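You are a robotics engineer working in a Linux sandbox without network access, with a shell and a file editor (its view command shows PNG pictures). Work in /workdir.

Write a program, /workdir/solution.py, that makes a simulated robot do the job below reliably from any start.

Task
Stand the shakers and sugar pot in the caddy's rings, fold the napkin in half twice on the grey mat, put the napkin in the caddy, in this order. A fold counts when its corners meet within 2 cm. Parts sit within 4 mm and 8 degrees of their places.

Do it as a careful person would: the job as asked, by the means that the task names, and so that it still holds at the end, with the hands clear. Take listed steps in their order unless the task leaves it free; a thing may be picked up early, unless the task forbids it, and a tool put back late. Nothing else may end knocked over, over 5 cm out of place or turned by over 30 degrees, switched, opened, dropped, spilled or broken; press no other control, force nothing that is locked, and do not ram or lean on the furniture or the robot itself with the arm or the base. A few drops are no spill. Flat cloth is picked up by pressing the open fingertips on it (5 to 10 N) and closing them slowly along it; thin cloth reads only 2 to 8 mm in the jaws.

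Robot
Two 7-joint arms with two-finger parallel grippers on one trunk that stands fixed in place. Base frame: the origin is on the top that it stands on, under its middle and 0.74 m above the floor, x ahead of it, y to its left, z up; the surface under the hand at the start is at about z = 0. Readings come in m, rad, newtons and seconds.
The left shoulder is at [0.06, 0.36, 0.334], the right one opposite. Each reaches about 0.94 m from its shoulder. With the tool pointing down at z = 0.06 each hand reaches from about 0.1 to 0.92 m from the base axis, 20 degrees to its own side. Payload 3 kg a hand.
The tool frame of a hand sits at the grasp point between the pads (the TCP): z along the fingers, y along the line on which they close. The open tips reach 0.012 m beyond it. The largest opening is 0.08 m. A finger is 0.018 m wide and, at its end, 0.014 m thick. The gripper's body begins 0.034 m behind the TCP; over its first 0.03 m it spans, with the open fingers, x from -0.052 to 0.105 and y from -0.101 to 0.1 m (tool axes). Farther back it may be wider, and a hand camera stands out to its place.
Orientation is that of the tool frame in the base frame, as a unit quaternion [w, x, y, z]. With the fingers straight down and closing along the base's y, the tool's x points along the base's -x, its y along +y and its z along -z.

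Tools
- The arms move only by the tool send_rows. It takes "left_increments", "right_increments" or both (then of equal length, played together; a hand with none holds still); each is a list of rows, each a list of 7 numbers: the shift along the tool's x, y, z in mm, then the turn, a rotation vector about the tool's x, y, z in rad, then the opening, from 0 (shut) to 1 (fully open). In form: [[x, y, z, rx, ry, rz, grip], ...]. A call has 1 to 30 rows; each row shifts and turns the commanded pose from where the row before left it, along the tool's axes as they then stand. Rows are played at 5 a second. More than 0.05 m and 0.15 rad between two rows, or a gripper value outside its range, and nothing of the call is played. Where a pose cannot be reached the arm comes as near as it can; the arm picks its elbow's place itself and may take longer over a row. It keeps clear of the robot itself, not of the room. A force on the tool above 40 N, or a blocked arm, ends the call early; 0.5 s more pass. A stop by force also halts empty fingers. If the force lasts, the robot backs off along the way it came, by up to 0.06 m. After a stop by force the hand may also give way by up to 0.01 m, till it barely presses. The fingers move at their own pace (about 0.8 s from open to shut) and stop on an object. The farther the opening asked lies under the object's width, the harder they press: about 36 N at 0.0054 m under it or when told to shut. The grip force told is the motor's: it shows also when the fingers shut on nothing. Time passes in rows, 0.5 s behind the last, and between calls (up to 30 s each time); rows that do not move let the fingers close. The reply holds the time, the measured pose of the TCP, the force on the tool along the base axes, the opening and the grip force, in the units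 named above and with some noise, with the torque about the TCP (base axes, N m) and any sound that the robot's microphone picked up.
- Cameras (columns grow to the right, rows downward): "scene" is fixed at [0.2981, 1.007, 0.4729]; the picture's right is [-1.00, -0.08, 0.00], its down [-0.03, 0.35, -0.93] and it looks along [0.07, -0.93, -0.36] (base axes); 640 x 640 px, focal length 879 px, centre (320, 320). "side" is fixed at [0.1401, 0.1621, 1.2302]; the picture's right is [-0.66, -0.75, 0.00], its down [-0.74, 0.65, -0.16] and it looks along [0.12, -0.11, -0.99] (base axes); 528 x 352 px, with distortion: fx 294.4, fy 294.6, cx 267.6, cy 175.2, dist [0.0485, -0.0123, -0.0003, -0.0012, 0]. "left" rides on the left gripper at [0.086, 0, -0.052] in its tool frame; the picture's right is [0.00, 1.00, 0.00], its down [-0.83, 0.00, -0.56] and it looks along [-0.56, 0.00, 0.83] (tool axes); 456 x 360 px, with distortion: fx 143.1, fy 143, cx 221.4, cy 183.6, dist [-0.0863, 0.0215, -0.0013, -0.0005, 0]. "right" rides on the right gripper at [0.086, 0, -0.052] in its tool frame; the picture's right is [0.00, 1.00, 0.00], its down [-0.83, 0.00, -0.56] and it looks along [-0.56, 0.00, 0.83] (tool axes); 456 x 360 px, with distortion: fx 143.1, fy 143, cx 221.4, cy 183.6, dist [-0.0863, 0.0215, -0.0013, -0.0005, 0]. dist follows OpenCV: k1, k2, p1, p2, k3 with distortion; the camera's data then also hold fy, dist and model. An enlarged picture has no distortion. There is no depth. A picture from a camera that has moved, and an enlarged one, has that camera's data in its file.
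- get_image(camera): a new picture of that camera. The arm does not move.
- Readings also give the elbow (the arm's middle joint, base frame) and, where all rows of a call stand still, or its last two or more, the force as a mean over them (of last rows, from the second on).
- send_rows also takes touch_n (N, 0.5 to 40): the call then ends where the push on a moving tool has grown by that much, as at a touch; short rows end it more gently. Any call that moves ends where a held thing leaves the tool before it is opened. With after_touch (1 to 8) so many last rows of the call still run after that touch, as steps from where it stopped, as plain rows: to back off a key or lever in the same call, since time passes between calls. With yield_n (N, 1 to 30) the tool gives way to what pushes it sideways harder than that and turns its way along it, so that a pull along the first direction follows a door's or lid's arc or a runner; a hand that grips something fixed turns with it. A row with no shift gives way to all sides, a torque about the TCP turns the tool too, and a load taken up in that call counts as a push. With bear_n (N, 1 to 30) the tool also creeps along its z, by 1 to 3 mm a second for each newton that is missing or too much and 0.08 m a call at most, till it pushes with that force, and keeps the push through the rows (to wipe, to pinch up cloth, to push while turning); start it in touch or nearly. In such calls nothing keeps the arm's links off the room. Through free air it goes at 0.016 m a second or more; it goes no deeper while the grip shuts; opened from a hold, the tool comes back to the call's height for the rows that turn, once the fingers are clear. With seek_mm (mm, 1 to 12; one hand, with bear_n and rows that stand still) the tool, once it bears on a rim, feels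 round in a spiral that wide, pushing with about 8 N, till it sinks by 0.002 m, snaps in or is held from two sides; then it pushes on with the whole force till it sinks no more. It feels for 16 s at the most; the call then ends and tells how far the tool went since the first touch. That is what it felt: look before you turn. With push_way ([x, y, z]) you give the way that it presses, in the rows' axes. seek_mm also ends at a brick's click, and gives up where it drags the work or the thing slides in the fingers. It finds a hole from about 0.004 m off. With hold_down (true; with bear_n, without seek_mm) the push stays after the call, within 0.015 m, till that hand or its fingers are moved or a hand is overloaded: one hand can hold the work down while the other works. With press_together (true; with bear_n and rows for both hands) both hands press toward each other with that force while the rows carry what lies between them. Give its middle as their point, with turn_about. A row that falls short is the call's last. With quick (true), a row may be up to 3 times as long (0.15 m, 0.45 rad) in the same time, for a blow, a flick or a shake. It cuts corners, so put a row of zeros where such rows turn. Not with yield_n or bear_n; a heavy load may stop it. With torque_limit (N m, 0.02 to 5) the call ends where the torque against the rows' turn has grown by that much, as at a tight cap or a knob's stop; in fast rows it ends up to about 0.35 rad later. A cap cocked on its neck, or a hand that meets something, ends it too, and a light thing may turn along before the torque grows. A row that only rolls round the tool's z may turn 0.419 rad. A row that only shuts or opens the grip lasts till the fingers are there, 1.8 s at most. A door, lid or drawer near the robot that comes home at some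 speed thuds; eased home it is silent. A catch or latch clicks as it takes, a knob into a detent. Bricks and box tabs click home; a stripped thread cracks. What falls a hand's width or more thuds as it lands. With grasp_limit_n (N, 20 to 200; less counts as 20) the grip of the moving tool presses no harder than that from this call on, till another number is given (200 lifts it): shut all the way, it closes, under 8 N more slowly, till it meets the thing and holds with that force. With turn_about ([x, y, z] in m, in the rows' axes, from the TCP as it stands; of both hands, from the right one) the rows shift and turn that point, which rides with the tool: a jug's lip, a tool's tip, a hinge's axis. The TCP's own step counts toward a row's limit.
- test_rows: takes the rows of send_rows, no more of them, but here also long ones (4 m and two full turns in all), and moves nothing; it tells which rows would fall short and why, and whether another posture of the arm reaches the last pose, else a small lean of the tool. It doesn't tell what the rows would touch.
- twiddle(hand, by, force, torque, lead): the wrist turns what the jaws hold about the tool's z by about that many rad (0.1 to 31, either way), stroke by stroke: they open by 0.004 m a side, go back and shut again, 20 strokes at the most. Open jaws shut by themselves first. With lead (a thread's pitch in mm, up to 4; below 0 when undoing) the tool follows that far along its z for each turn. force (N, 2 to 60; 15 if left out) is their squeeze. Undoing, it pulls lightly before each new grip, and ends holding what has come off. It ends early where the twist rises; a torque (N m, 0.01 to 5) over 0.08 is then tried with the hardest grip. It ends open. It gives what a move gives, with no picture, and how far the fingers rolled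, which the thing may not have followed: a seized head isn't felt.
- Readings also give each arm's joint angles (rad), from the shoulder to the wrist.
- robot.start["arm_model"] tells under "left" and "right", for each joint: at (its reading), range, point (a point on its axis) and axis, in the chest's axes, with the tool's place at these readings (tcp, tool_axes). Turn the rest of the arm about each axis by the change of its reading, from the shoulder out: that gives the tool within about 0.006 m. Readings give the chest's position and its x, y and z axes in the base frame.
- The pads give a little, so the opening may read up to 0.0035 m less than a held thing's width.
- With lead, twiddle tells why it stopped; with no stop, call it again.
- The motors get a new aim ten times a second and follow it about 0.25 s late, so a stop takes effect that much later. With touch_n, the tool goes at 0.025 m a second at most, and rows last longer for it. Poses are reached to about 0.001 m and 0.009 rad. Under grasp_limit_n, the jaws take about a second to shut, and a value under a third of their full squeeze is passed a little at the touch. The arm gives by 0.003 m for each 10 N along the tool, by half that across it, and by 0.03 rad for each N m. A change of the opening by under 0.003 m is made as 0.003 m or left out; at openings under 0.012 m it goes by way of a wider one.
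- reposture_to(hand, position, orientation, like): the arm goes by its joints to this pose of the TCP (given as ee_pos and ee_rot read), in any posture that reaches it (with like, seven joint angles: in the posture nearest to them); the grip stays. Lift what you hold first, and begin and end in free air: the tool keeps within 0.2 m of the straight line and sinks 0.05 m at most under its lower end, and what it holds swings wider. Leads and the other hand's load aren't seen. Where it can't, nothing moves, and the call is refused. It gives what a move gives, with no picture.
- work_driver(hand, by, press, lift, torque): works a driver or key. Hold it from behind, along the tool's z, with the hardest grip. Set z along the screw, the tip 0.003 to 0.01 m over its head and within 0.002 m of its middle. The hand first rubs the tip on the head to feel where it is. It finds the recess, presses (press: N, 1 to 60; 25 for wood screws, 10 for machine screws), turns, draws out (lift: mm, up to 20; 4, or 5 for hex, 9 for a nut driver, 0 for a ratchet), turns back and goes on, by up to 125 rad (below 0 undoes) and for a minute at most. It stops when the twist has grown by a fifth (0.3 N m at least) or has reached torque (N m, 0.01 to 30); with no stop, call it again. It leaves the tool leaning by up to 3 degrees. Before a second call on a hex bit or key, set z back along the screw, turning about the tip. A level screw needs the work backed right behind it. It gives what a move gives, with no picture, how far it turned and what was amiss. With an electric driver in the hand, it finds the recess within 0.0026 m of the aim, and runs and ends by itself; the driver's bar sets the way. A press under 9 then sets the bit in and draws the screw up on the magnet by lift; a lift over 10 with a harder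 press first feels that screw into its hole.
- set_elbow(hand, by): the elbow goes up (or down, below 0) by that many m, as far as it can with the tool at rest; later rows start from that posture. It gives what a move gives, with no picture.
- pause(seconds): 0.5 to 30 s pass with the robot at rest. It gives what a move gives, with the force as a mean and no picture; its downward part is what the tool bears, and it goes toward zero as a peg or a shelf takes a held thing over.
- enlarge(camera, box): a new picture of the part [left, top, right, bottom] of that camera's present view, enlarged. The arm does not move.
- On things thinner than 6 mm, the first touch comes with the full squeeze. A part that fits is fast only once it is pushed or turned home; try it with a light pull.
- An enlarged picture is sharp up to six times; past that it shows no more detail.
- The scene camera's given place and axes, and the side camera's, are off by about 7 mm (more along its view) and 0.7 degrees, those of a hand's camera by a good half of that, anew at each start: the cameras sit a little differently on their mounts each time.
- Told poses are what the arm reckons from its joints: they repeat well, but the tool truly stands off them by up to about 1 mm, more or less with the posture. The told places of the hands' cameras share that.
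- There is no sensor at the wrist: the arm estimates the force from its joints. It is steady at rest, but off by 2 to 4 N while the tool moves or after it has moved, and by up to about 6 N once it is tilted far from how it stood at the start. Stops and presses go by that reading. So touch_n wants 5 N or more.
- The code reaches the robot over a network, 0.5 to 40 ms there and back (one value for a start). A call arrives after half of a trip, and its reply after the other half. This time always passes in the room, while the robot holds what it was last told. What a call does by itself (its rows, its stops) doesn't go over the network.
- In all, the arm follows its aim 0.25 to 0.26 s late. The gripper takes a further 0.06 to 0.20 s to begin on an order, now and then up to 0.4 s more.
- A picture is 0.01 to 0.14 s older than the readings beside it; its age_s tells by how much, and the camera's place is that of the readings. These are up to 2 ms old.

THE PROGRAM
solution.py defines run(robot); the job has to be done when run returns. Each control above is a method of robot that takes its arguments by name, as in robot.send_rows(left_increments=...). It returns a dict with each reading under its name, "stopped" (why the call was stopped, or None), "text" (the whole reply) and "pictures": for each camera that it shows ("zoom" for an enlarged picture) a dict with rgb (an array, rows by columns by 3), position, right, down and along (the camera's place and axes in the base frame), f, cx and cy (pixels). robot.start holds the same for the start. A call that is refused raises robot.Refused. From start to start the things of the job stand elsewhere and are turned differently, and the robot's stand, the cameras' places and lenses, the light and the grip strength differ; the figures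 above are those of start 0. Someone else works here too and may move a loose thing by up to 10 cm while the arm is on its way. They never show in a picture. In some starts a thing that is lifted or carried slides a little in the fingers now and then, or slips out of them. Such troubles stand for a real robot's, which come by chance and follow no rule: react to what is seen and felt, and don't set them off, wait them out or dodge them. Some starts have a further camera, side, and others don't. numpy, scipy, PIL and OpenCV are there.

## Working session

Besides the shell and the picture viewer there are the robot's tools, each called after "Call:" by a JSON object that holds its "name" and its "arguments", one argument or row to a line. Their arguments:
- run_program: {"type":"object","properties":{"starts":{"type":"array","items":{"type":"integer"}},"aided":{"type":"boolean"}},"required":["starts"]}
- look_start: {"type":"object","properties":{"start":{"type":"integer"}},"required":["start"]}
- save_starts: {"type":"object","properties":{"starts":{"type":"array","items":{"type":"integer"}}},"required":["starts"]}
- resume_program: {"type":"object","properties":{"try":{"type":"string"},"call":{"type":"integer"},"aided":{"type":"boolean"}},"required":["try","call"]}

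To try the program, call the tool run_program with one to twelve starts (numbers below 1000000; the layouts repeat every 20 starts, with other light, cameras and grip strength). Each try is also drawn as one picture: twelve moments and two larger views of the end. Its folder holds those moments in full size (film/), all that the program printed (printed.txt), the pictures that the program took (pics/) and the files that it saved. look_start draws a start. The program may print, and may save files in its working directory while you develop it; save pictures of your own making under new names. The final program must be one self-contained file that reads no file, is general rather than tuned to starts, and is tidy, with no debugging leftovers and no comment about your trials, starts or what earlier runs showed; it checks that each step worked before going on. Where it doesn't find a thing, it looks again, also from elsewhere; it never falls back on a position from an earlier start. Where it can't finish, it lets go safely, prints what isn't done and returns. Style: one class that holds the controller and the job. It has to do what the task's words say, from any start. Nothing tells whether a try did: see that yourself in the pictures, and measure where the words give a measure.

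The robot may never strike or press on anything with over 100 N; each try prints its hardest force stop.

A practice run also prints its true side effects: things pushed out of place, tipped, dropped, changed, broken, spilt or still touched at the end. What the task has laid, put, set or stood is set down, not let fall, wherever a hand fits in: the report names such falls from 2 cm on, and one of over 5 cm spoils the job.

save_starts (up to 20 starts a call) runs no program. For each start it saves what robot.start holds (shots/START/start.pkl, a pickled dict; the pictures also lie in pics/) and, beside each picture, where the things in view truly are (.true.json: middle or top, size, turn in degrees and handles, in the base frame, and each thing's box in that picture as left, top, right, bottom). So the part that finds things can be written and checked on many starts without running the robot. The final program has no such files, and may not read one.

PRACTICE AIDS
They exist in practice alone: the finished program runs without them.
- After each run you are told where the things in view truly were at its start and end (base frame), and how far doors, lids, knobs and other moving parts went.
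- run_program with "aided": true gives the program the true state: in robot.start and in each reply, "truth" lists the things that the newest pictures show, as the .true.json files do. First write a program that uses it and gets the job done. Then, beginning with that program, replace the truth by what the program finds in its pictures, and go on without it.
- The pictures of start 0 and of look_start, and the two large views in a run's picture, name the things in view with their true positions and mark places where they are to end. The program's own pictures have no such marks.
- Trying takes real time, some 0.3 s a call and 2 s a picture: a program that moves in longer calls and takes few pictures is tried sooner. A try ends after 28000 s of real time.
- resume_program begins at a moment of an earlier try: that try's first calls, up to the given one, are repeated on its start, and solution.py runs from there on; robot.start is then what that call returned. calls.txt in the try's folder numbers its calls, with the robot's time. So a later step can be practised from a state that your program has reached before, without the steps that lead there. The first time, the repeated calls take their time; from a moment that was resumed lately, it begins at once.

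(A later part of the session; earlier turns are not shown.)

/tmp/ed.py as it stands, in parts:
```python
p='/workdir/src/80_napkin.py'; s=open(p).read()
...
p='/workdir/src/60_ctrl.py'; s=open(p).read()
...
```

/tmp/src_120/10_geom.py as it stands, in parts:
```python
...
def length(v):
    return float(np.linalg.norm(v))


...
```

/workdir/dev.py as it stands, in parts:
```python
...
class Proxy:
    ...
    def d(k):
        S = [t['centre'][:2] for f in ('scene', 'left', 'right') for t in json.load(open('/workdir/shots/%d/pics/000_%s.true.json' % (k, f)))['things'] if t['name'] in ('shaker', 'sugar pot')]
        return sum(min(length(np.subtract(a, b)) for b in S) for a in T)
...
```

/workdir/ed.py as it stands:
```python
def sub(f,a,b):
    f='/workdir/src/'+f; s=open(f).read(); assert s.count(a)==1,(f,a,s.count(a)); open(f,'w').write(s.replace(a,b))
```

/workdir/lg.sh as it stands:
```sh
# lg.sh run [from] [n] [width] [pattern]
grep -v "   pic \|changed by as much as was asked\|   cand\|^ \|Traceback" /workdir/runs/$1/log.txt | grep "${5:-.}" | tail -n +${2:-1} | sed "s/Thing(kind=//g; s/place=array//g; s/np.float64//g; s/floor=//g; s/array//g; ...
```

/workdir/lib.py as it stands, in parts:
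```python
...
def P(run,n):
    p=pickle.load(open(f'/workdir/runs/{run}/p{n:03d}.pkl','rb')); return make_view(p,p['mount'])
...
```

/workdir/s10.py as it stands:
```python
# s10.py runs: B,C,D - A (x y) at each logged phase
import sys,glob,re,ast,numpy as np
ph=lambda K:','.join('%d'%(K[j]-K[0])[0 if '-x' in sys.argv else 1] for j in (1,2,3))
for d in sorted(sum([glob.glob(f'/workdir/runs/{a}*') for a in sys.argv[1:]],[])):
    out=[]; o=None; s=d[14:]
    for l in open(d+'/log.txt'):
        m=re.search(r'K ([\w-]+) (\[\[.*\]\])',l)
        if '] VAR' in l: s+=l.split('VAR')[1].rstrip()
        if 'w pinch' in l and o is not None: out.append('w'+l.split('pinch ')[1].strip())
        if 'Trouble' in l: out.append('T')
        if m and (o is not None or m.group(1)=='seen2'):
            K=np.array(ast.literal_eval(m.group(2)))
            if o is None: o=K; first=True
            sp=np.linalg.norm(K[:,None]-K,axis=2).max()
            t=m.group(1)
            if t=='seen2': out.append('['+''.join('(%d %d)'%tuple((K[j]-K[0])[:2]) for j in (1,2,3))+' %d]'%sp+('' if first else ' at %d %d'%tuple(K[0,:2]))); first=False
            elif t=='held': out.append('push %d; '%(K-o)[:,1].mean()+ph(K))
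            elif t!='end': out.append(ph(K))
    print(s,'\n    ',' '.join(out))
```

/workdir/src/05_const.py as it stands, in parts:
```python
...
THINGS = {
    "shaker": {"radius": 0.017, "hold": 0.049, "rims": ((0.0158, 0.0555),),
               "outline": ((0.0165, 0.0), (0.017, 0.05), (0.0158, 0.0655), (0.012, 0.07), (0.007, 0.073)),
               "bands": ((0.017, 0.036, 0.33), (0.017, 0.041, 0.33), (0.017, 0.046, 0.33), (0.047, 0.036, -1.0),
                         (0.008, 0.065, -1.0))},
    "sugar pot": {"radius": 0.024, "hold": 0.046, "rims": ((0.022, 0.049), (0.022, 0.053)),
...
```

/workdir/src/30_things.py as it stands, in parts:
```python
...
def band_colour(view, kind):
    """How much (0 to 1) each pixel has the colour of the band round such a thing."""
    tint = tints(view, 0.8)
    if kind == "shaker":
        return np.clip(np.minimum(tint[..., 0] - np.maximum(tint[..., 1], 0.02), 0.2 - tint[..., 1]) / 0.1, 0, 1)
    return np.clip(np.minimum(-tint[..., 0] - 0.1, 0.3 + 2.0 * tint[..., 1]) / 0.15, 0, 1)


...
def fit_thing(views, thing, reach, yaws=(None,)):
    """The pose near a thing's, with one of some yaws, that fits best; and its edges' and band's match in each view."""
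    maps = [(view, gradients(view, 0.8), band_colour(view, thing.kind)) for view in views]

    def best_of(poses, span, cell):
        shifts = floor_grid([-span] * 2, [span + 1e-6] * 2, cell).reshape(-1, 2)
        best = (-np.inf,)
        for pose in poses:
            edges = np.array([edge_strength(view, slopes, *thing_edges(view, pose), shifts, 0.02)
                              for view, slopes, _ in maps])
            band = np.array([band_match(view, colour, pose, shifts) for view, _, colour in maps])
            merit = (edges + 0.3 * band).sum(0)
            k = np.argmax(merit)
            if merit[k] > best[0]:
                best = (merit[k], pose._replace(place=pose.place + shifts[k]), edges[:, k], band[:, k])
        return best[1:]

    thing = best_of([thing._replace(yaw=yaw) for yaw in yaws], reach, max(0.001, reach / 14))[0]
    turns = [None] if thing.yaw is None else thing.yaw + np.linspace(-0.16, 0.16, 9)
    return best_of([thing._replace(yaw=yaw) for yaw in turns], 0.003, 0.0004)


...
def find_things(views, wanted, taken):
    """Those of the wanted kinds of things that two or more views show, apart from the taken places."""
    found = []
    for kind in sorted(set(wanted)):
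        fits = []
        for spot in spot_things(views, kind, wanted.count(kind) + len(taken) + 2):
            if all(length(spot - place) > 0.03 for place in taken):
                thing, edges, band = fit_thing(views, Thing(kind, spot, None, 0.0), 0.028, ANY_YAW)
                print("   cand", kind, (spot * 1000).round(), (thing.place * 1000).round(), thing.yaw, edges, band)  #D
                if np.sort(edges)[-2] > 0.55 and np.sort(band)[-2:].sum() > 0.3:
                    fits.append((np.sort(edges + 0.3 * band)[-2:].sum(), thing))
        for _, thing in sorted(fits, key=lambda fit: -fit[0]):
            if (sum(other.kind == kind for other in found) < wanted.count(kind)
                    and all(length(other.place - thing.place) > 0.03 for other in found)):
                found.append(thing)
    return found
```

```bash
cd /workdir; python3 - <<'E'
from ed import sub
sub('30_things.py','''    thing = best_of([thing._replace(yaw=yaw) for yaw in yaws], reach, max(0.001, reach / 14))[0]
''','''    thing = best_of([thing._replace(yaw=yaw) for yaw in yaws], reach, max(0.001, reach / 16))[0]
    thing = best_of([thing], min(reach, 0.011), 0.001)[0]
''')
E
python3 q2.py; cat > q4.py <<'E'
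from lib import *
import re,os,builtins
from multiprocessing import Pool
def print(*a): pass
def one(d):
    L=open(d+'/log.txt').read().split('\n'); ns=[int(re.match(r'\[(\d+)',l).group(1)) for l in L if 'pic' in l and 'look_from_above' in l]
    i=[k for k,l in enumerate(L) if '] plan' in l]
    if not i: return
    # first survey = look_from_above pictures just before the first plan
    seq=[int(re.match(r'\[(\d+)',l).group(1)) for l in L[:i[0]] if ' pic ' in l]
    last=[k for k,l in enumerate(L[:i[0]]) if 'locate_caddy' in l][-1]
    seq=[int(re.match(r'\[(\d+)',l).group(1)) for l in L[last+1:i[0]] if ' pic ' in l][:2]
    vs=[P(d[5:],n) for n in seq]; F=find_things(vs,['shaker','sugar pot','shaker'],[])
    T=[t for v in vs for t in v['picture']['truth'] if t['name'] in THINGS]
    return d[5:],[(f.kind[:2],int(1000*min(length(f.place-t['centre'][:2]) for t in T if t['name']==f.kind)),f.yaw) for f in F]
with Pool(2) as p:
    for r in p.map(one,sorted(glob.glob('runs/121*')+glob.glob('runs/111*'))): builtins.print(r)
E
python3 q4.py; grep -n "inspect\|plan" runs/121_start133/log.txt | grep -v pic | cut -c1-150 | head -3
```

```text
shaker 73 err [1.5  2.55 4.84] edge [0.68 0.71 0.77] band [0.48 0.7  0.89] 1.0
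sugar pot 56 err [1.26 2.5  4.47] edge [0.7  0.74 0.77] band [0.31 0.49 0.57] 1.0
('023_start8', 84, 'sugar pot') False [12.26, 0.71, 0.37, 0.0]
('023_start8', 87, 'sugar pot') False [11.55, 0.71, 0.7, 0.0]
('023_start8', 101, 'sugar pot') False [9.55, 0.8, 1.16, 0.0]
('111_start113', 43, 'sugar pot') True [4.47, 0.76, 1.02, 1.0]
('111_start115', 42, 'shaker') True [4.66, 0.77, 0.94, 1.0]
('111_start115', 57, 'shaker') True [4.33, 0.77, 0.94, 1.0]
('111_start119', 30, 'shaker') True [4.84, 0.75, 0.95, 1.0]
   cand shaker [416. 306.] [422. 312.] None [0.79 0.63] [0.83 0.84]
   cand shaker [236. 270.] [233. 281.] None [0.77 0.7 ] [0.83 0.54]
   cand shaker [444. 474.] [420. 470.] 3.181592653589793 [0.65 0.58] [0.02 0.49]
   cand shaker [444. 546.] [424. 552.] 1.832595714594046 [0.65 0.58] [-0.07  0.12]
   cand sugar pot [336. 326.] [341. 347.] None [0.82 0.77] [0.76 0.3 ]
   cand shaker [140. 246.] [133. 254.] None [0.71 0.69] [0.84 0.69]
   cand shaker [444. 462.] [424. 471.] 3.141592653589793 [0.6  0.59] [0.   0.45]
   cand shaker [288. 254.] [294. 265.] None [0.74 0.75] [0.8  0.26]
   cand shaker [444. 546.] [418. 543.] 4.228790204786391 [0.58 0.65] [-0.25  0.26]
   cand sugar pot [376. 322.] [386. 343.] None [0.83 0.76] [0.73 0.4 ]
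   cand shaker [328. 274.] [335. 281.] None [0.65 0.76] [0.77 0.44]
   cand shaker [444. 458.] [420. 476.] 4.33058959258554 [0.61 0.63] [-0.08  0.22]
   cand shaker [444. 546.] [434. 524.] 4.67238898038469 [0.66 0.58] [-0.03 -0.22]
   cand shaker [444. 498.] [419. 477.] 4.308790204786391 [0.62 0.63] [-0.08  0.2 ]
   cand sugar pot [372. 338.] [381. 357.] None [0.81 0.77] [0.73 0.37]
   cand shaker [284. 302.] [284. 313.] None [0.75 0.68] [0.78 0.59]
   cand shaker [452. 462.] [422. 478.] 4.33058959258554 [0.61 0.62] [-0.1   0.19]
   cand shaker [448. 502.] [422. 479.] 4.33058959258554 [0.61 0.62] [-0.11  0.19]
   cand shaker [448. 542.] [426. 510.] 1.7925957145940459 [0.59 0.61] [-0.09  0.1 ]
   cand sugar pot [396. 322.] [408. 341.] None [0.81 0.76] [0.78 0.42]
   cand shaker [ 92. 170.] [ 83. 174.] None [0.77 0.69] [0.79 0.67]
   cand shaker [328. 230.] [332. 239.] None [0.7  0.84] [0.76 0.46]
   cand shaker [448. 462.] [420. 469.] 3.141592653589793 [0.65 0.53] [0.   0.39]
   cand shaker [444. 546.] [437. 548.] 1.5707963267948966 [0.7  0.62] [-0.03 -0.29]
   cand sugar pot [324. 302.] [329. 323.] None [0.8  0.79] [0.71 0.3 ]
   cand shaker [416. 302.] [420. 312.] None [0.75 0.67] [0.72 0.68]
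   cand shaker [236. 270.] [232. 281.] None [0.71 0.68] [0.76 0.44]
   cand shaker [444. 462.] [421. 470.] 3.181592653589793 [0.6  0.53] [0.   0.38]
   cand shaker [444. 502.] [432. 488.] 0.4435987755982988 [0.64 0.5 ] [0.   0.29]
   cand sugar pot [336. 326.] [340. 347.] None [0.81 0.77] [0.78 0.37]
   cand shaker [140. 158.] [129. 160.] None [0.76 0.74] [0.79 0.54]
   cand shaker [444. 462.] [421. 473.] 3.101592653589793 [0.65 0.62] [-0.01  0.44]
   cand shaker [444. 506.] [430. 493.] 0.5635987755982989 [0.66 0.59] [-0.01  0.26]
   cand shaker [292. 246.] [295. 257.] None [0.76 0.75] [0.81 0.35]
   cand sugar pot [400. 338.] [413. 358.] None [0.82 0.79] [0.79 0.55]
   cand shaker [140. 210.] [131. 219.] None [0.69 0.69] [0.8 0.5]
   cand shaker [428. 414.] [405. 422.] 3.141592653589793 [0.62 0.57] [0.   0.49]
   cand shaker [432. 518.] [406. 520.] 4.3705895925855405 [0.57 0.61] [-0.14  0.28]
   cand shaker [432. 478.] [405. 460.] 1.672595714594046 [0.59 0.67] [-0.1   0.12]
   cand sugar pot [248. 214.] [239. 235.] None [0.8  0.75] [0.56 0.05]
   cand shaker [284. 302.] [285. 313.] None [0.74 0.68] [0.7  0.47]
   cand shaker [444. 466.] [433. 471.] -0.04000000000000001 [0.7  0.59] [0.01 0.01]
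   cand shaker [444. 546.] [437. 570.] 4.71238898038469 [0.66 0.62] [-0.05 -0.26]
   cand shaker [444. 506.] [432. 490.] 0.4835987755982988 [0.63 0.55] [0.   0.28]
   cand sugar pot [396. 322.] [409. 341.] None [0.81 0.78] [0.69 0.37]
   cand shaker [ 92. 170.] [ 83. 175.] None [0.78 0.71] [0.87 0.71]
   cand shaker [324. 230.] [333. 239.] None [0.73 0.86] [0.82 0.39]
   cand shaker [440. 458.] [423. 472.] 3.101592653589793 [0.6  0.59] [0.   0.43]
   cand shaker [444. 526.] [435. 509.] 1.5707963267948966 [0.75 0.64] [-0.06 -0.33]
   cand sugar pot [324. 302.] [330. 324.] None [0.81 0.8 ] [0.72 0.23]
   cand shaker [260. 322.] [259. 331.] None [0.78 0.69] [0.77 0.62]
   cand shaker [448. 462.] [423. 479.] 4.33058959258554 [0.6  0.62] [-0.09  0.2 ]
   cand shaker [252. 250.] [256. 262.] None [0.72 0.77] [0.8  0.13]
   cand shaker [448. 546.] [446. 511.] 1.3089969389957472 [0.69 0.52] [ 0.03 -0.06]
   cand sugar pot [364. 306.] [368. 326.] None [0.83 0.77] [0.71 0.23]
   cand shaker [140. 214.] [132. 219.] None [0.67 0.65] [0.73 0.43]
   cand shaker [428. 414.] [404. 428.] 4.268790204786391 [0.6  0.64] [-0.11  0.24]
   cand shaker [428. 530.] [420. 507.] 4.67238898038469 [0.66 0.58] [-0.04 -0.24]
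   cand shaker [428. 454.] [404. 427.] 4.268790204786391 [0.61 0.64] [-0.11  0.24]
   cand sugar pot [248. 214.] [240. 235.] None [0.79 0.73] [0.49 0.01]
   cand shaker [448. 282.] [454. 289.] None [0.79 0.76] [0.81 0.71]
   cand shaker [296. 290.] [303. 297.] None [0.73 0.77] [0.84 0.51]
   cand shaker [448. 462.] [423. 472.] 3.101592653589793 [0.63 0.64] [-0.01  0.42]
   cand shaker [448. 502.] [423. 472.] 3.101592653589793 [0.63 0.64] [-0.01  0.42]
   cand sugar pot [372. 330.] [379. 352.] None [0.83 0.79] [0.77 0.48]
   cand shaker [352. 258.] [355. 268.] None [0.73 0.85] [0.91 0.69]
   cand shaker [268. 286.] [272. 298.] None [0.79 0.79] [0.9 0.4]
   cand shaker [440. 458.] [422. 472.] 3.061592653589793 [0.62 0.6 ] [0.   0.41]
   cand shaker [440. 498.] [422. 469.] 3.141592653589793 [0.62 0.6 ] [0.   0.42]
   cand sugar pot [356. 334.] [363. 352.] None [0.83 0.79] [0.7  0.44]
   cand shaker [256. 318.] [257. 327.] None [0.77 0.68] [0.85 0.69]
   cand shaker [252. 246.] [253. 258.] None [0.71 0.72] [0.83 0.33]
   cand shaker [444. 454.] [421. 472.] 4.33058959258554 [0.6  0.68] [-0.08  0.21]
   cand shaker [448. 494.] [420. 475.] 4.29058959258554 [0.59 0.69] [-0.08  0.21]
   cand sugar pot [360. 298.] [366. 322.] None [0.83 0.77] [0.69 0.21]
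   cand shaker [456. 278.] [463. 285.] None [0.78 0.7 ] [0.74 0.74]
   cand shaker [148. 202.] [137. 209.] None [0.68 0.65] [0.71 0.56]
   cand shaker [452. 462.] [436. 467.] 0.0 [0.67 0.5 ] [0.   0.11]
   cand shaker [448. 502.] [436. 509.] 1.5707963267948966 [0.73 0.61] [-0.07 -0.32]
   cand sugar pot [252. 294.] [249. 314.] None [0.83 0.75] [0.75 0.25]
   cand shaker [140. 162.] [131. 166.] None [0.74 0.72] [0.71 0.58]
   cand shaker [340. 246.] [345. 255.] None [0.67 0.77] [0.79 0.39]
   cand shaker [444. 458.] [421. 470.] 3.141592653589793 [0.63 0.51] [0.   0.38]
   cand shaker [444. 546.] [426. 556.] 1.832595714594046 [0.59 0.58] [-0.07  0.13]
   cand sugar pot [360. 338.] [369. 358.] None [0.83 0.79] [0.81 0.45]
   cand shaker [448. 282.] [455. 290.] None [0.8 0.7] [0.77 0.65]
   cand shaker [296. 290.] [302. 298.] None [0.77 0.62] [0.84 0.5 ]
   cand shaker [444. 458.] [423. 473.] 3.141592653589793 [0.58 0.6 ] [-0.    0.43]
   cand shaker [444. 546.] [436. 557.] 1.5707963267948966 [0.69 0.63] [-0.02 -0.17]
   cand sugar pot [372. 330.] [379. 353.] None [0.83 0.77] [0.72 0.29]
   cand shaker [352. 258.] [356. 269.] None [0.7  0.84] [0.77 0.6 ]
   cand shaker [272. 286.] [274. 298.] None [0.74 0.76] [0.8  0.47]
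   cand shaker [444. 462.] [424. 472.] 3.141592653589793 [0.61 0.54] [0.   0.46]
   cand shaker [448. 502.] [421. 477.] 4.268790204786391 [0.62 0.66] [-0.11  0.18]
   cand sugar pot [356. 334.] [365. 353.] None [0.79 0.77] [0.68 0.38]
   cand shaker [332. 274.] [337. 281.] None [0.72 0.8 ] [0.84 0.68]
   cand shaker [444. 502.] [424. 481.] 4.4105895925855405 [0.67 0.65] [-0.12  0.21]
   cand shaker [444. 462.] [420. 471.] 3.101592653589793 [0.71 0.57] [0.   0.43]
   cand shaker [444. 542.] [422. 528.] 4.3705895925855405 [0.59 0.64] [-0.12  0.26]
   cand sugar pot [372. 338.] [381. 357.] None [0.82 0.79] [0.72 0.46]
   cand shaker [460. 278.] [465. 287.] None [0.75 0.68] [0.67 0.69]
   cand shaker [148. 202.] [137. 210.] None [0.72 0.65] [0.68 0.4 ]
   cand shaker [448. 466.] [424. 478.] 4.348790204786391 [0.61 0.65] [-0.09  0.23]
   cand shaker [448. 522.] [432. 497.] 0.5635987755982989 [0.64 0.59] [0.   0.19]
   cand sugar pot [252. 294.] [249. 316.] None [0.82 0.7 ] [0.66 0.18]
   cand shaker [104. 122.] [ 94. 123.] None [0.77 0.73] [0.8  0.71]
   cand shaker [356. 230.] [363. 236.] None [0.8 0.8] [0.78 0.25]
   cand shaker [444. 462.] [421. 470.] 3.181592653589793 [0.62 0.56] [0.   0.38]
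   cand shaker [444. 546.] [435. 522.] 4.71238898038469 [0.69 0.61] [-0.04 -0.24]
   cand sugar pot [280. 234.] [285. 257.] None [0.83 0.78] [0.61 0.04]
   cand shaker [140. 162.] [131. 167.] None [0.76 0.73] [0.81 0.54]
   cand shaker [340. 250.] [346. 257.] None [0.68 0.81] [0.8  0.47]
   cand shaker [444. 458.] [422. 473.] 3.141592653589793 [0.63 0.59] [0.   0.52]
   cand shaker [444. 538.] [431. 550.] 0.6435987755982988 [0.62 0.56] [-0.02  0.46]
   cand sugar pot [360. 338.] [369. 360.] None [0.83 0.78] [0.82 0.46]
('111_start101', [('sh', 1, None), ('sh', 1, None), ('su', 1, None)])
None
('111_start112', [('sh', 1, None), ('sh', 0, None), ('su', 1, None)])
('111_start113', [('sh', 1, None), ('su', 1, None)])
('111_start114', [('sh', 0, None), ('sh', 0, None), ('su', 1, None)])
('111_start115', [('sh', 0, None), ('sh', 0, None), ('su', 0, None)])
('111_start116', [('sh', 0, None), ('su', 1, None)])
('111_start117', [('sh', 1, None), ('su', 0, None)])
('111_start118', [('sh', 0, None), ('sh', 0, None), ('su', 0, None)])
('111_start119', [('sh', 3, None), ('sh', 2, None), ('su', 3, None)])
('111_start120', [('sh', 1, None), ('sh', 1, None), ('su', 1, None)])
('111_start123', [('sh', 0, None), ('sh', 1, None), ('su', 1, None)])
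('121_start121', [('sh', 0, None), ('sh', 0, None), ('su', 0, None)])
('121_start128', [('sh', 1, None), ('sh', 2, None), ('su', 2, None)])
('121_start133', [('sh', 1, None), ('sh', 236, np.float64(3.141592653589793)), ('su', 1, None)])
('121_start134', [('sh', 1, None), ('sh', 1, None), ('su', 1, None)])
('121_start135', [('sh', 0, None), ('sh', 1, None), ('su', 1, None)])
('121_start136', [('sh', 0, None), ('sh', 206, np.float64(3.101592653589793)), ('su', 0, None)])
('121_start137', [('sh', 0, None), ('su', 1, None)])
('121_start138', [('sh', 1, None), ('sh', 0, None), ('su', 0, None)])
('121_start139', [('sh', 2, None), ('sh', 3, None), ('su', 2, None)])
('121_start140', [('sh', 1, None), ('sh', 0, None), ('su', 0, None)])
('121_start142', [('sh', 1, None), ('sh', 1, None), ('su', 1, None)])
('121_start143', [('sh', 1, None), ('sh', 1, None), ('su', 2, None)])
22:[27 48s] plan Thing(kind='shaker', place=array([0.3114, 0.2046]), yaw=None, floor=0.0) left -0.52 0.097 3 Thing(kind='shaker', place=array([ 0.3783
24:[29 60s] inspect Thing(kind='shaker', place=array([0.3112, 0.2044]), yaw=None, floor=0.0) [0.7789] [0.6558]
33:[42 78s] plan Thing(kind='shaker', place=array([0.131 , 0.2186]), yaw=None, floor=0.0) right 2.36 0.097 4 Thing(kind='shaker', place=array([0.3781,
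```

```bash
cd /workdir; python3 - <<'E'
from ed import sub
sub('30_things.py','0.2 - tint[..., 1]) / 0.1','0.15 - tint[..., 1]) / 0.1')
sub('30_things.py','''                if np.sort(edges)[-2] > 0.55 and np.sort(band)[-2:].sum() > 0.3:
                    fits.append((np.sort(edges + 0.3 * band)[-2:].sum(), thing))''','''                merit = np.sort(edges + 0.3 * band)[-2:].sum()
                if merit > 1.5 and np.sort(edges)[-2] > 0.55 and np.sort(band)[-2:].sum() > 0.3:
                    fits.append((merit, thing))''')
E
cat > q4.py <<'E'
from lib import *
import re,os,builtins,lib
from multiprocessing import Pool
C=[]
lib.print=lambda *a:C.append(a)
def one(j):
    run,seq=j; C.clear()
    vs=[P(run,n) for n in seq]; F=find_things(vs,['shaker','sugar pot','shaker'],[])
    T=[t for v in vs for t in v['picture']['truth'] if t['name'] in THINGS]
    return [(run,seq[0],a[1],a[3],1000*min([length(a[3]/1000-t['centre'][:2]) for t in T if t['name']==a[1]]+[1]),a[4],np.sort(a[5]+.3*a[6])[-2:].sum(),np.sort(a[5])[-2],np.sort(a[6])[-2:].sum()) for a in C]
J=[]
for d in sorted(glob.glob('runs/121*')+glob.glob('runs/111*')+glob.glob('runs/02[3-6]*')):
    if not os.path.exists(d+'/log.txt'): continue
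    seq=[]; last=None
    for l in open(d+'/log.txt'):
        if ' pic ' in l and 'survey' in l: seq.append(int(re.match(r'\[(\d+)',l).group(1)))
        elif seq and ('] plan' in l or 'Trouble' in l): J.append((d[5:],seq[:3])); seq=[]
with Pool(2) as p: R=sum(p.map(one,J),[])
ok=lambda r:r[6]>1.5 and r[7]>.55 and r[8]>.3
print(len(J),len(R),sum(r[4]<15 for r in R))
for r in R:
    if (r[4]<15)!=ok(r) or (r[4]<15 and r[6]<1.58) or (r[4]>15 and r[6]>1.44 and r[8]>.15): print(*r[:4],'%d'%r[4],r[5] is None,np.round(r[6:],2),ok(r))
E
timeout 550 python3 q4.py | head -50
```

```text
0 0 0
```

```bash
cd /workdir; grep " pic " runs/121_start121/log.txt | sed -n 1,14p | cut -c1-70
```

```text
[3 5s]    pic right look_from_above look
[5 6s]    pic right look_from_above look
[7 9s]    pic right look_from_above look
[9 12s]    pic right look_from_above look
[13 22s]    pic left look_from_above look
[15 25s]    pic left look_from_above look
[18 34s]    pic right look_from_above look
[19 34s]    pic right locate_caddy look
[21 36s]    pic right look_from_above look
[23 38s]    pic right look_from_above look
[27 48s]    pic left inspect look
[32 57s]    pic left check_caddy look
[37 63s]    pic left check_caddy look
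[38 63s]    pic left ring_holds look
```

```bash
cd /workdir; python3 - <<'E'
s=open('q4.py').read()
s=s.replace("""        if ' pic ' in l and 'survey' in l: seq.append(int(re.match(r'\\[(\\d+)',l).group(1)))
        elif seq and ('] plan' in l or 'Trouble' in l): J.append((d[5:],seq[:3])); seq=[]""","""        if ' pic ' in l and 'look_from_above' in l: seq.append(int(re.match(r'\\[(\\d+)',l).group(1)))
        elif ' pic ' in l: seq=[]
        elif len(seq)>1 and ('] plan' in l or 'Trouble' in l): J.append((d[5:],seq[:3])); seq=[]
        elif 'K seen' in l: break""")
open('q4.py','w').write(s)
E
timeout 570 python3 q4.py | head -40
```

```text
106 541 325
023_start8 78 sugar pot [418. 349.] 27 False [1.75 0.7  0.87] True
023_start8 78 sugar pot [418. 350.] 27 False [1.75 0.7  0.88] True
111_start113 21 sugar pot [227. 217.] 21 False [1.45 0.57 0.35] False
111_start113 60 sugar pot [380.  76.] 2 True [1.84 0.85 0.29] False
111_start113 65 sugar pot [380.  75.] 2 True [1.83 0.85 0.27] False
111_start113 70 sugar pot [380.  76.] 2 True [1.84 0.85 0.27] False
111_start113 75 sugar pot [380.  75.] 2 True [1.84 0.86 0.28] False
111_start113 80 sugar pot [380.  75.] 2 True [1.85 0.87 0.29] False
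111_start113 85 sugar pot [380.  76.] 2 True [1.85 0.86 0.28] False
121_start133 21 sugar pot [231. 215.] 21 False [1.49 0.59 0.34] False
```

```bash
cd /workdir; sh lg.sh 111_start113 1 24 170 | grep -v "^.*K seen"; echo; sh lg.sh 121_start135 1 200 190 | sed -n '/seen0/,$p' | grep -v "KEEP\|press\|tcp\|aim " | cut -c1-200 | head -60
```

```text
[27 48s] plan 'shaker',([0.3114,0.2046]),yaw=None,0.0) left -0.52 0.097 3 'shaker',([ 0.3782,-0.0028]),yaw=None,0.005)
[29 57s] inspect 'shaker',([0.3116,0.2044]),yaw=None,0.0) [0.8093] [0.7239]
[34 66s] caddy [ 0.5252 0.0746 -0.0021] 0.7428150580338028
[36 69s] depth 0.0005000000000000004
[39 72s] caddy [ 0.5256 0.0743 -0.0031] 0.7884547077718446
[40 72s] seated [-0.0008 -0.0002] [0.8838]
[41 72s] plan 'sugar pot',([0.2394,0.235 ]),yaw=None,0.0) left 2.88 0.094 3 'sugar pot',([0.3786,0.0748]),yaw=None,0.005)
[43 77s] inspect 'sugar pot',([0.236,0.236]),yaw=None,0.0) [0.7678] [0.6769]
[48 87s] caddy [0.5249 0.0733 0.0005] 0.5799260941539471
[50 90s] depth 0.0004000000000000045
[53 93s] caddy [0.5251 0.0741 0.0011] 0.6755706774078237
[54 93s] seated [-0.0004 -0.002 ] [0.752]
[54 93s] Trouble: no way to take the shakers or the pot was found
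[62 108s] Trouble: no way to take the shakers or the pot was found
[67 119s] Trouble: no way to take the shakers or the pot was found
[72 130s] Trouble: no way to take the shakers or the pot was found
[77 141s] Trouble: no way to take the shakers or the pot was found
[82 152s] Trouble: no way to take the shakers or the pot was found
[87 163s] Trouble: no way to take the shakers or the pot was found
[88 168s] Not done: the shakers and the pot aren't all in their rings
[89 168s] K end [[169,137,1],[140,-19,1],[301,-28,1],[303,155,1]] open 0.3

[80 124s] K seen0 [[219,187,1],[190,31,1],[351,22,1],[353,205,1]] open 0.3
[80 124s] open 0.29 False [([193,31],(0.6)),([383,27],(0.55)),([376,141],(0.23)),([353,201],(0.76)),([168,183],(0.65))]
[86 138s] K seen0 [[253,-101,3],[266,-417,1],[527,-434,1],[526,-121,2]] open 0.8
[86 138s] open 0.78 False [([268,-417],(0.88)),([564,-424],(0.93)),([527,-124],(0.73)),([253,-102],(0.75))]
[93 155s] K seen0 [[235,-78,1],[269,-417,1],[525,-397,1],[566,-86,1]] open 0.88
[93 155s] open 0.87 False [([269,-417],(0.75)),([564,-388],(0.87)),([566,-87],(0.72)),([235,-80],(0.75))]
[97 166s] w pinch [0.0023,0.0021]
[99 171s] w span [0.3052 0.0014] [[2.8,0.8,1.0],[-2.6,-0.4,1.3]]
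[102 177s] K laid [[268,-349,5],[288,-43,1],[620,-45,1],[613,-351,6]] open 0.92
[104 182s] >> carry stopped in row 13 (left hand): the arm was blocked (arm near the other arm); the commanded pose is now the measured one
[104 182s] Trouble: stopped in row 13 (left hand): the arm was blocked (arm near the other arm); the commanded pose is now the measured one
[108 190s] K seen0 [[266,-355,13],[288,-44,1],[620,-46,1],[604,-364,14]] open 0.94
[108 190s] open 0.94 False [([267,-358],(0.8)),([604,-367],(0.92)),([622,-49],(0.7)),([288,-45],(0.81))]
[109 190s] test left hand would fall short: row 5,8 (row 5: the arm would meet the other arm; short by 0.137 m and 0.14 rad; 
[113 201s] w pinch [0.0018,0.0021]
[116 208s] w span [0.2881 0.0031] [[3.3,1.2,1.1],[-4.0,0.9,1.0]]
[117 212s] >> swing left hand out of reach,approached as far as the arm can: row 16 (row 16: the arm would meet the other arm; short by 0.014 m and 0.017 rad)
[117 212s] Trouble: an arm fell short of its aim
[125 231s] K seen0 [[576,-70,1],[300,-35,1],[290,-230,4],[600,-248,18]] open 0.73
[125 231s] open 0.73 False [([276,-291],(0.66)),([607,-312],(0.59)),([600,-44],(0.71)),([302,-38],(0.92))]
[132 247s] K seen0 [[599,-28,1],[315,-20,1],[308,-213,4],[623,-222,15]] open 0.73
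[132 247s] open 0.71 False [([298,-274],(0.78)),([624,-283],(0.74)),([623,-25],(0.47)),([317,-22],(0.77))]
[136 258s] w pinch [0.0021,0.003]
[138 263s] w span [ 0.2882 -0.0003] [[2.5,0.8,1.7],[-2.7,1.1,0.9]]
[141 269s] K laid [[595,-149,1],[281,-143,1],[284,-313,2],[593,-326,29]] open 0.61
[147 284s] K seen0 [[596,-145,1],[278,-144,1],[293,-363,4],[616,-372,25]] open 0.75
[147 284s] open 0.74 False [([298,-408],(0.86)),([625,-383],(0.46)),([604,-131],(0.53)),([280,-147],(0.85))]
[151 295s] w pinch [0.0021,0.0023]
[153 300s] w span [0.2873 0.001 ] [[3.5,1.4,2.1],[-2.9,-0.4,1.2]]
[156 305s] K laid [[612,-349,3],[276,-348,4],[272,-50,1],[590,-48,15]] open 0.91
[162 321s] K seen0 [[608,-360,15],[278,-373,13],[271,-51,1],[589,-48,15]] open 0.95
[162 321s] open 0.95 True [([279,-377],(0.83)),([613,-367],(0.66)),([594,-50],(0.91)),([271,-55],(0.87))]
[166 326s] K aimed [[608,-360,15],[278,-373,13],[271,-51,1],[589,-48,15]] open 0.95
[168 331s] w pinch [0.0021,0.0023]
[169 331s] K held [[608,-360,15],[278,-372,13],[278,-70,10],[576,-71,29]] open 0.88
[171 334s] w free left [ 254. -255.] [(([ 264.,-281.]),(0.86))]
[172 334s] w free right [ 589. -255.] [(([ 596.,-278.]),(0.73))]
[172 334s] K mid [[592,-264,15],[262,-272,13],[266,-81,103],[560,-88,121]] open 0.58
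[172 334s] w at [ 272. -281.] [ 588. -278.]
[175 339s] K laid [[593,-263,15],[263,-287,10],[269,-253,3],[567,-249,22]] open 0.47
[189 380s] K seen1 [[591,-267,15],[265,-286,4],[265,-287,16],[574,-272,7]] open 0.49
[189 380s] shape 1 [[266,-293],[602,-273],[592,-112],[245,-132]] [ 1. -6. 13. -5.] 1.013
[192 385s] K aimed [[591,-267,15],[265,-286,4],[265,-287,16],[574,-272,7]] open 0.49
[194 391s] w pinch [0.0025,0.0028]
[195 391s] K held [[570,-273,22],[266,-284,4],[266,-285,16],[552,-270,15]] open 0.46
[197 396s] K mid [[564,-271,125],[424,-289,3],[424,-291,14],[555,-273,117]] open 0.29
[197 396s] w at [ 418. -139.] [ 425. -290.]
[200 400s] K laid [[452,-270,23],[424,-289,2],[424,-296,8],[445,-288,15]] open 0.25
[210 428s] K seen2 [[428,-305,1],[428,-285,1],[428,-294,2],[405,-288,16]] open 0.28
[210 428s] tray [ 0.4798 -0.2088 0.213 0.1833 0.1832] 0.42713357608808167 0.2616574633816164
[210 428s] shape 2 [[397,-293],[575,-284],[544,-100],[387,-136]] [ 10. 19. -6. -10.] 1.013
[214 438s] aim4 [[4.0,5.0],[4.0,-7.0],[-0.0,1.0],[7.0,2.0]]
[216 444s] w pinch [0.0035]
[217 444s] K held [[430,-314,1],[430,-292,1],[430,-302,1],[409,-297,17]] open 0.24
[220 453s] K laid [[502,27,6],[511,45,6],[509,35,7],[494,43,25]] open 0.25
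[226 467s] K seen2 [[502,28,6],[511,46,6],[509,35,7],[494,43,25]] open 0.26
[226 467s] tray [0.5786 0.1134 0.0317 0.1762 0.1812] 0.09868916971349272 0.2502582033132928
[236 498s] K seen2 [[496,26,6],[511,46,6],[509,35,6],[493,43,24]] open 0.27
[236 498s] tray [0.5779 0.1136 0.0097 0.1751 0.1774] 0.09959498707196121 0.25185653742270203
[238 503s] K end [[496,26,6],[511,46,6],[509,35,6],[493,43,24]] open 0.27
```

```bash
cd /workdir; for s in 137 133; do sh lg.sh 121_start$s 1 200 190 | sed -n '/seen0/,/seen1/p' | grep -v "KEEP\|press\|tcp\|aim " | cut -c1-200 | head -$((s==137?34:16)); echo; done; grep -B3 -A3 "arm was blocked" runs/121_start135/log.txt | cut -c1-150 | head -8; python3 ov.py 5 0.0013 seen0:3,seen0:4,seen0:5 '121_start137' '121_start133' >/dev/null; python3 ov.py 4 0.0012 seen0:3 '121_start137' '121_start133' 121_start135 121_start121
```

```text
[71 114s] K seen0 [[219,187,1],[190,31,1],[351,22,1],[353,205,1]] open 0.3
[71 114s] open 0.29 False [([192,33],(0.55)),([382,29],(0.55)),([375,140],(0.18)),([352,201],(0.67)),([167,184],(0.61))]
[77 128s] K seen0 [[255,-102,4],[270,-426,1],[531,-434,1],[527,-120,1]] open 0.81
[77 128s] open 0.79 False [([270,-424],(0.84)),([568,-426],(0.71)),([527,-121],(0.69)),([255,-102],(0.73))]
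[84 145s] K seen0 [[238,-78,1],[266,-417,1],[523,-396,1],[563,-80,1]] open 0.9
[84 145s] open 0.89 False [([267,-415],(0.84)),([562,-399],(0.7)),([562,-82],(0.7)),([239,-79],(0.85))]
[88 156s] w pinch [0.0024,0.0024]
[90 160s] w span [0.3029 0.0008] [[2.9,0.0,0.3],[-0.8,-0.9,-0.4]]
[93 166s] K laid [[269,-349,5],[285,-41,1],[618,-40,1],[611,-349,4]] open 0.93
[99 181s] K seen0 [[272,-371,11],[285,-42,1],[619,-42,1],[609,-371,12]] open 0.97
[99 181s] open 0.97 True [([273,-373],(0.89)),([611,-374],(0.82)),([619,-42],(0.9)),([286,-43],(0.88))]
[100 181s] test left hand would fall short: row 5,8 (row 5: the arm would meet the other arm; short by 0.127 m and 0.14 rad; 
[104 191s] w pinch [0.0022,0.0022]
[106 197s] w span [0.2607 0.0003] [[1.6,-1.2,-1.4],[0.6,0.4,-0.6]]
[109 203s] K laid [[628,-43,1],[291,-38,1],[273,-340,13],[581,-340,20]] open 0.91
[124 248s] K seen0 [[630,-44,1],[291,-38,1],[277,-371,6],[579,-375,1]] open 0.96
[124 248s] open 0.96 False [([277,-371],(0.83)),([592,-376],(0.64)),([626,-43],(0.69)),([291,-38],(0.85))]
[128 259s] w pinch [0.0022,0.0024]
[130 263s] w span [0.3032 0.0005] [[6.2,-1.2,-2.9],[-1.9,0.4,-0.1]]
[133 269s] K laid [[616,-346,4],[272,-351,6],[266,-46,2],[579,-47,18]] open 0.92
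[139 284s] K seen0 [[613,-373,13],[274,-371,14],[266,-45,2],[579,-48,17]] open 0.97
[139 284s] open 0.97 True [([273,-375],(0.81)),([614,-376],(0.57)),([585,-48],(0.84)),([264,-46],(0.69))]
[143 289s] K aimed [[613,-373,13],[274,-371,14],[266,-45,2],[579,-48,17]] open 0.97
[145 295s] w pinch [0.0024,0.0024]
[146 295s] K held [[613,-373,13],[274,-371,14],[268,-70,19],[566,-64,28]] open 0.9
[148 298s] w free left [ 253. -255.] [(([ 267.,-279.]),(0.8))]
[149 298s] w free right [ 588. -255.] [(([ 606.,-281.]),(0.62))]
[149 298s] K mid [[604,-276,13],[265,-273,14],[262,-89,110],[561,-92,123]] open 0.59
[149 298s] w at [ 275. -280.] [ 598. -281.]
[152 303s] K laid [[605,-281,13],[266,-281,2],[270,-272,9],[580,-262,18]] open 0.47
[166 340s] K seen1 [[602,-281,5],[270,-277,2],[278,-299,5],[585,-271,3]] open 0.52

[71 120s] K seen0 [[169,137,1],[140,-19,1],[301,-28,1],[303,155,1]] open 0.3
[71 120s] open 0.29 False [([118,130],(0.52)),([142,-18],(0.54)),([331,-22],(0.59)),([324,91],(0.25)),([302,152],(0.79)),([149,151],(0.15))]
[78 137s] K seen0 [[238,-167,2],[268,-494,1],[529,-484,1],[507,-172,2]] open 0.8
[78 137s] open 0.79 False [([268,-493],(0.77)),([567,-476],(0.85)),([507,-174],(0.68)),([237,-168],(0.75))]
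[85 154s] K seen0 [[218,-143,1],[265,-481,1],[519,-447,1],[542,-130,2]] open 0.89
[85 154s] open 0.88 False [([266,-481],(0.79)),([559,-445],(0.9)),([543,-133],(0.77)),([219,-144],(0.77))]
[89 165s] w pinch [0.0022,0.0023]
[91 170s] w span [0.305 0.0015] [[4.1,0.2,-0.6],[-3.6,-0.2,0.1]]
[94 175s] K laid [[265,-350,5],[278,-88,1],[614,-80,1],[611,-351,4]] open 0.84
[100 190s] K seen0 [[277,-418,13],[276,-91,1],[613,-79,1],[614,-392,13]] open 0.95
[100 190s] open 0.95 True [([277,-420],(0.73)),([614,-395],(0.84)),([612,-80],(0.78)),([277,-92],(0.92))]
[100 190s] Trouble: no corner of the napkin can be reached
[104 197s] K seen0 [[277,-418,13],[276,-91,1],[613,-79,1],[614,-392,13]] open 0.95
[104 197s] open 0.95 False [([276,-420],(0.75)),([615,-395],(0.76)),([611,-80],(0.79)),([277,-93],(0.9))]
[104 197s] Trouble: no corner of the napkin can be reached
[107 202s] K seen0 [[277,-418,13],[276,-91,1],[613,-79,1],[614,-392,13]] open 0.95

[99 171s]    >> swing stopped in row 1 (right hand): the force on the tool changed by as much as was asked; the commanded pose now lies on the row's l
[99 171s] w span [0.3052 0.0014] [[2.8, 0.8, 1.0], [-2.6, -0.4, 1.3]]
[102 177s] K laid [[268, -349, 5], [288, -43, 1], [620, -45, 1], [613, -351, 6]] open 0.92 top 0.018 gaps [307, 306, 345, 332, 465, 448]
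[104 182s]    >> carry stopped in row 13 (left hand): the arm was blocked (arm near the other arm); the commanded pose is now the measured one
[104 182s] Trouble: stopped in row 13 (left hand): the arm was blocked (arm near the other arm); the commanded pose is now the measured one
[108 190s]    pic right look_from_above look
[108 190s] K seen0 [[266, -355, 13], [288, -44, 1], [620, -46, 1], [604, -364, 14]] open 0.94 top 0.015 gaps [312, 319, 338, 332, 470, 450]
[108 190s] KEEP
```

View /workdir/v/m.png

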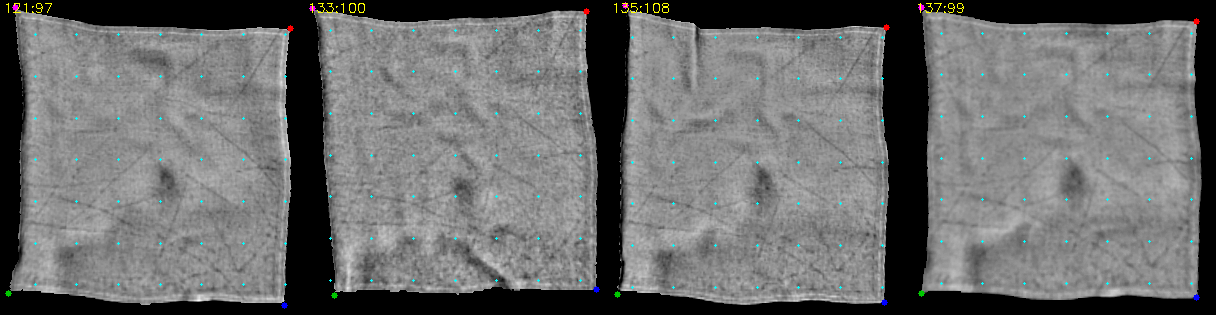

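```bash
cd /workdir; grep -l "K seen1" runs/1{09,1[0-9],2[0-9]}_*/log.txt | wc -l; grep "arm was blocked\|would meet\|above the limit\|STOP" runs/1{0[5-9],1[0-9],2[0-9]}_*/log.txt | grep -v "Trouble\|>> travel\|STOP" | sed 's/runs.//; s/.log.txt//; s/the commanded.*//' | cut -c1-170 | awk '{k=$4" "$5" "$6" "$7; if(c[k]++<7)print}' | head -40; grep -c . runs/121_start135/calls.txt; ls runs/121_start135 runs/121_start135/film | head -30 | tr '\n' ' '
```

```text
57
106_start10:[53 103s]    test left hand would fall short: row 7, 8, 10 (row 7: the arm would meet the other arm; short by 0.059 m and 0.052 
106_start10:[75 153s]    >> swing stopped in row 17 (left hand): the arm was blocked (arm near the other arm); 
106_start10:RuntimeError: stopped in row 17 (left hand): the arm was blocked (arm near the other arm); 
106_start5:[54 107s]    test left hand would fall short: row 7, 8, 10 (row 7: the arm would meet the other arm; short by 0.053 m and 0.052 
106_start5:[61 118s]    test left hand would fall short: row 8 (row 8: the arm would meet the other arm; short by 0.016 m and 0.0 rad; anot
106_start5:[77 150s]    test left hand would fall short: row 5, 6, 8 (row 5: the arm would meet the other arm; short by 0.014 m and 0.035 r
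107_start2:[44 87s]    test left hand would fall short: row 5 (row 5: the arm would meet the other arm; short by 0.109 m and 0.14 rad; ano
107_start3:[29 54s]    test left hand would fall short: row 5 (row 5: the arm would meet the other arm; short by 0.108 m and 0.122 rad; an
107_start3:[32 65s]    >> hover left hand out of reach, approached as far as the arm can: row 27 (row 27: the arm would meet the other arm; short by 0.003 m and 0.017 rad
107_start6:[36 70s]    test left hand would fall short: row 5 (row 5: the arm would meet the other arm; short by 0.045 m and 0.087 rad; an
108_start0:[37 76s]    >> attempt stopped in row 5 (left hand): the arm was blocked (arm near the robot's body); 
108_start0:[38 77s]    >> attempt left hand out of reach, approached as far as the arm can: row 1 (row 1: the arm would meet the other arm; short by 0.015 m and 0.0 rad)
108_start0:[45 96s]    >> swing left hand out of reach, approached as far as the arm can: row 19 (row 19: the arm would meet the other arm; short by 0.014 m and 0.017 rad
108_start2:[42 89s]    >> swing left hand out of reach, approached as far as the arm can: row 19 (row 19: the arm would meet the other arm; short by 0.014 m and 0.017 rad
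121_start135:[104 182s]    >> carry stopped in row 13 (left hand): the arm was blocked (arm near the other arm); 
121_start135:[117 212s]    >> swing left hand out of reach, approached as far as the arm can: row 16 (row 16: the arm would meet the other arm; short by 0.014 m and 0.017
121_start139:[29 56s]    test right hand would fall short: row 9 (row 9: the arm would meet the other arm; short by 0.098 m and 0.0 rad; ano
121_start139:[30 56s]    test right hand would fall short: row 9 (row 9: the arm would meet the other arm; short by 0.098 m and 0.0 rad; ano
121_start139:[31 56s]    test right hand would fall short: row 10 (row 10: the arm would meet the other arm; short by 0.012 m and 0.0 rad; a
121_start139:[32 56s]    test right hand would fall short: row 10 (row 10: the arm would meet the other arm; short by 0.012 m and 0.0 rad; a
121_start139:[33 56s]    test right hand would fall short: row 12 (row 12: the arm would meet the other arm; short by 0.034 m and 0.0 rad; a
121_start139:[34 56s]    test right hand would fall short: row 12 (row 12: the arm would meet the other arm; short by 0.034 m and 0.0 rad; a
121_start139:[35 56s]    test right hand would fall short: row 7 (row 7: the arm would meet the other arm; short by 0.046 m and 0.175 rad; a
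238
runs/121_start135: calls.txt film film.png log.txt p003.pkl p005.pkl p007.pkl p009.pkl p013.pkl p015.pkl p018.pkl p019.pkl p021.pkl p023.pkl p026.pkl p031.pkl p036.pkl p037.pkl p040.pkl p045.pkl p050.pkl p051.pkl p054.pkl p062.pkl p064.pkl p067.pkl p072.pkl p077.pkl p078.pkl 
```

```bash
cd /workdir; python3 ov.py 6 0.00075 seen2:0,seen2:1,seen2:2 121_start121 121_start128 121_start134 121_start142 121_start143 121_start140; python3 s10.py 121_start121 121_start134 121_start14 -x
```

```text
121_start121 
     [(2 8)(-2 -3)(7 4) 13] w[0.0032] push -9; 2,-1,18 3,-5,19 [(3 14)(-4 6)(20 14) 25] at 516 26 [(3 14)(0 5)(0 14) 14] at 516 26
121_start134 
     T T T T T [(2 4)(-7 -7)(4 -6) 14] w[0.004] push -5; 2,-6,7 2,-7,7 [(2 7)(-8 -7)(5 -7) 17] at 496 61 [(3 6)(-8 -7)(11 -10) 19] at 496 61
121_start140 
     [(2 6)(-4 -5)(8 0) 13] w[0.0034] push -6; 2,-1,12 4,-1,15 [(4 14)(-1 3)(14 3) 15] at 511 40 [(4 14)(3 3)(15 3) 17] at 511 40
121_start142 
     T [(2 7)(-3 -5)(9 -1) 15] w[0.0035] push -9; 2,-1,15 4,-4,21 [(3 9)(-4 -4)(21 -3) 25] at 496 47 [(3 8)(5 -3)(25 -4) 26] at 496 47
121_start143 
     T [(2 5)(-7 1)(3 5) 11] w[0.0032] push -9; 2,-7,15 3,-7,17 [(3 6)(-6 5)(18 13) 25] at 507 35 [(3 6)(2 4)(23 9) 25] at 507 35
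```

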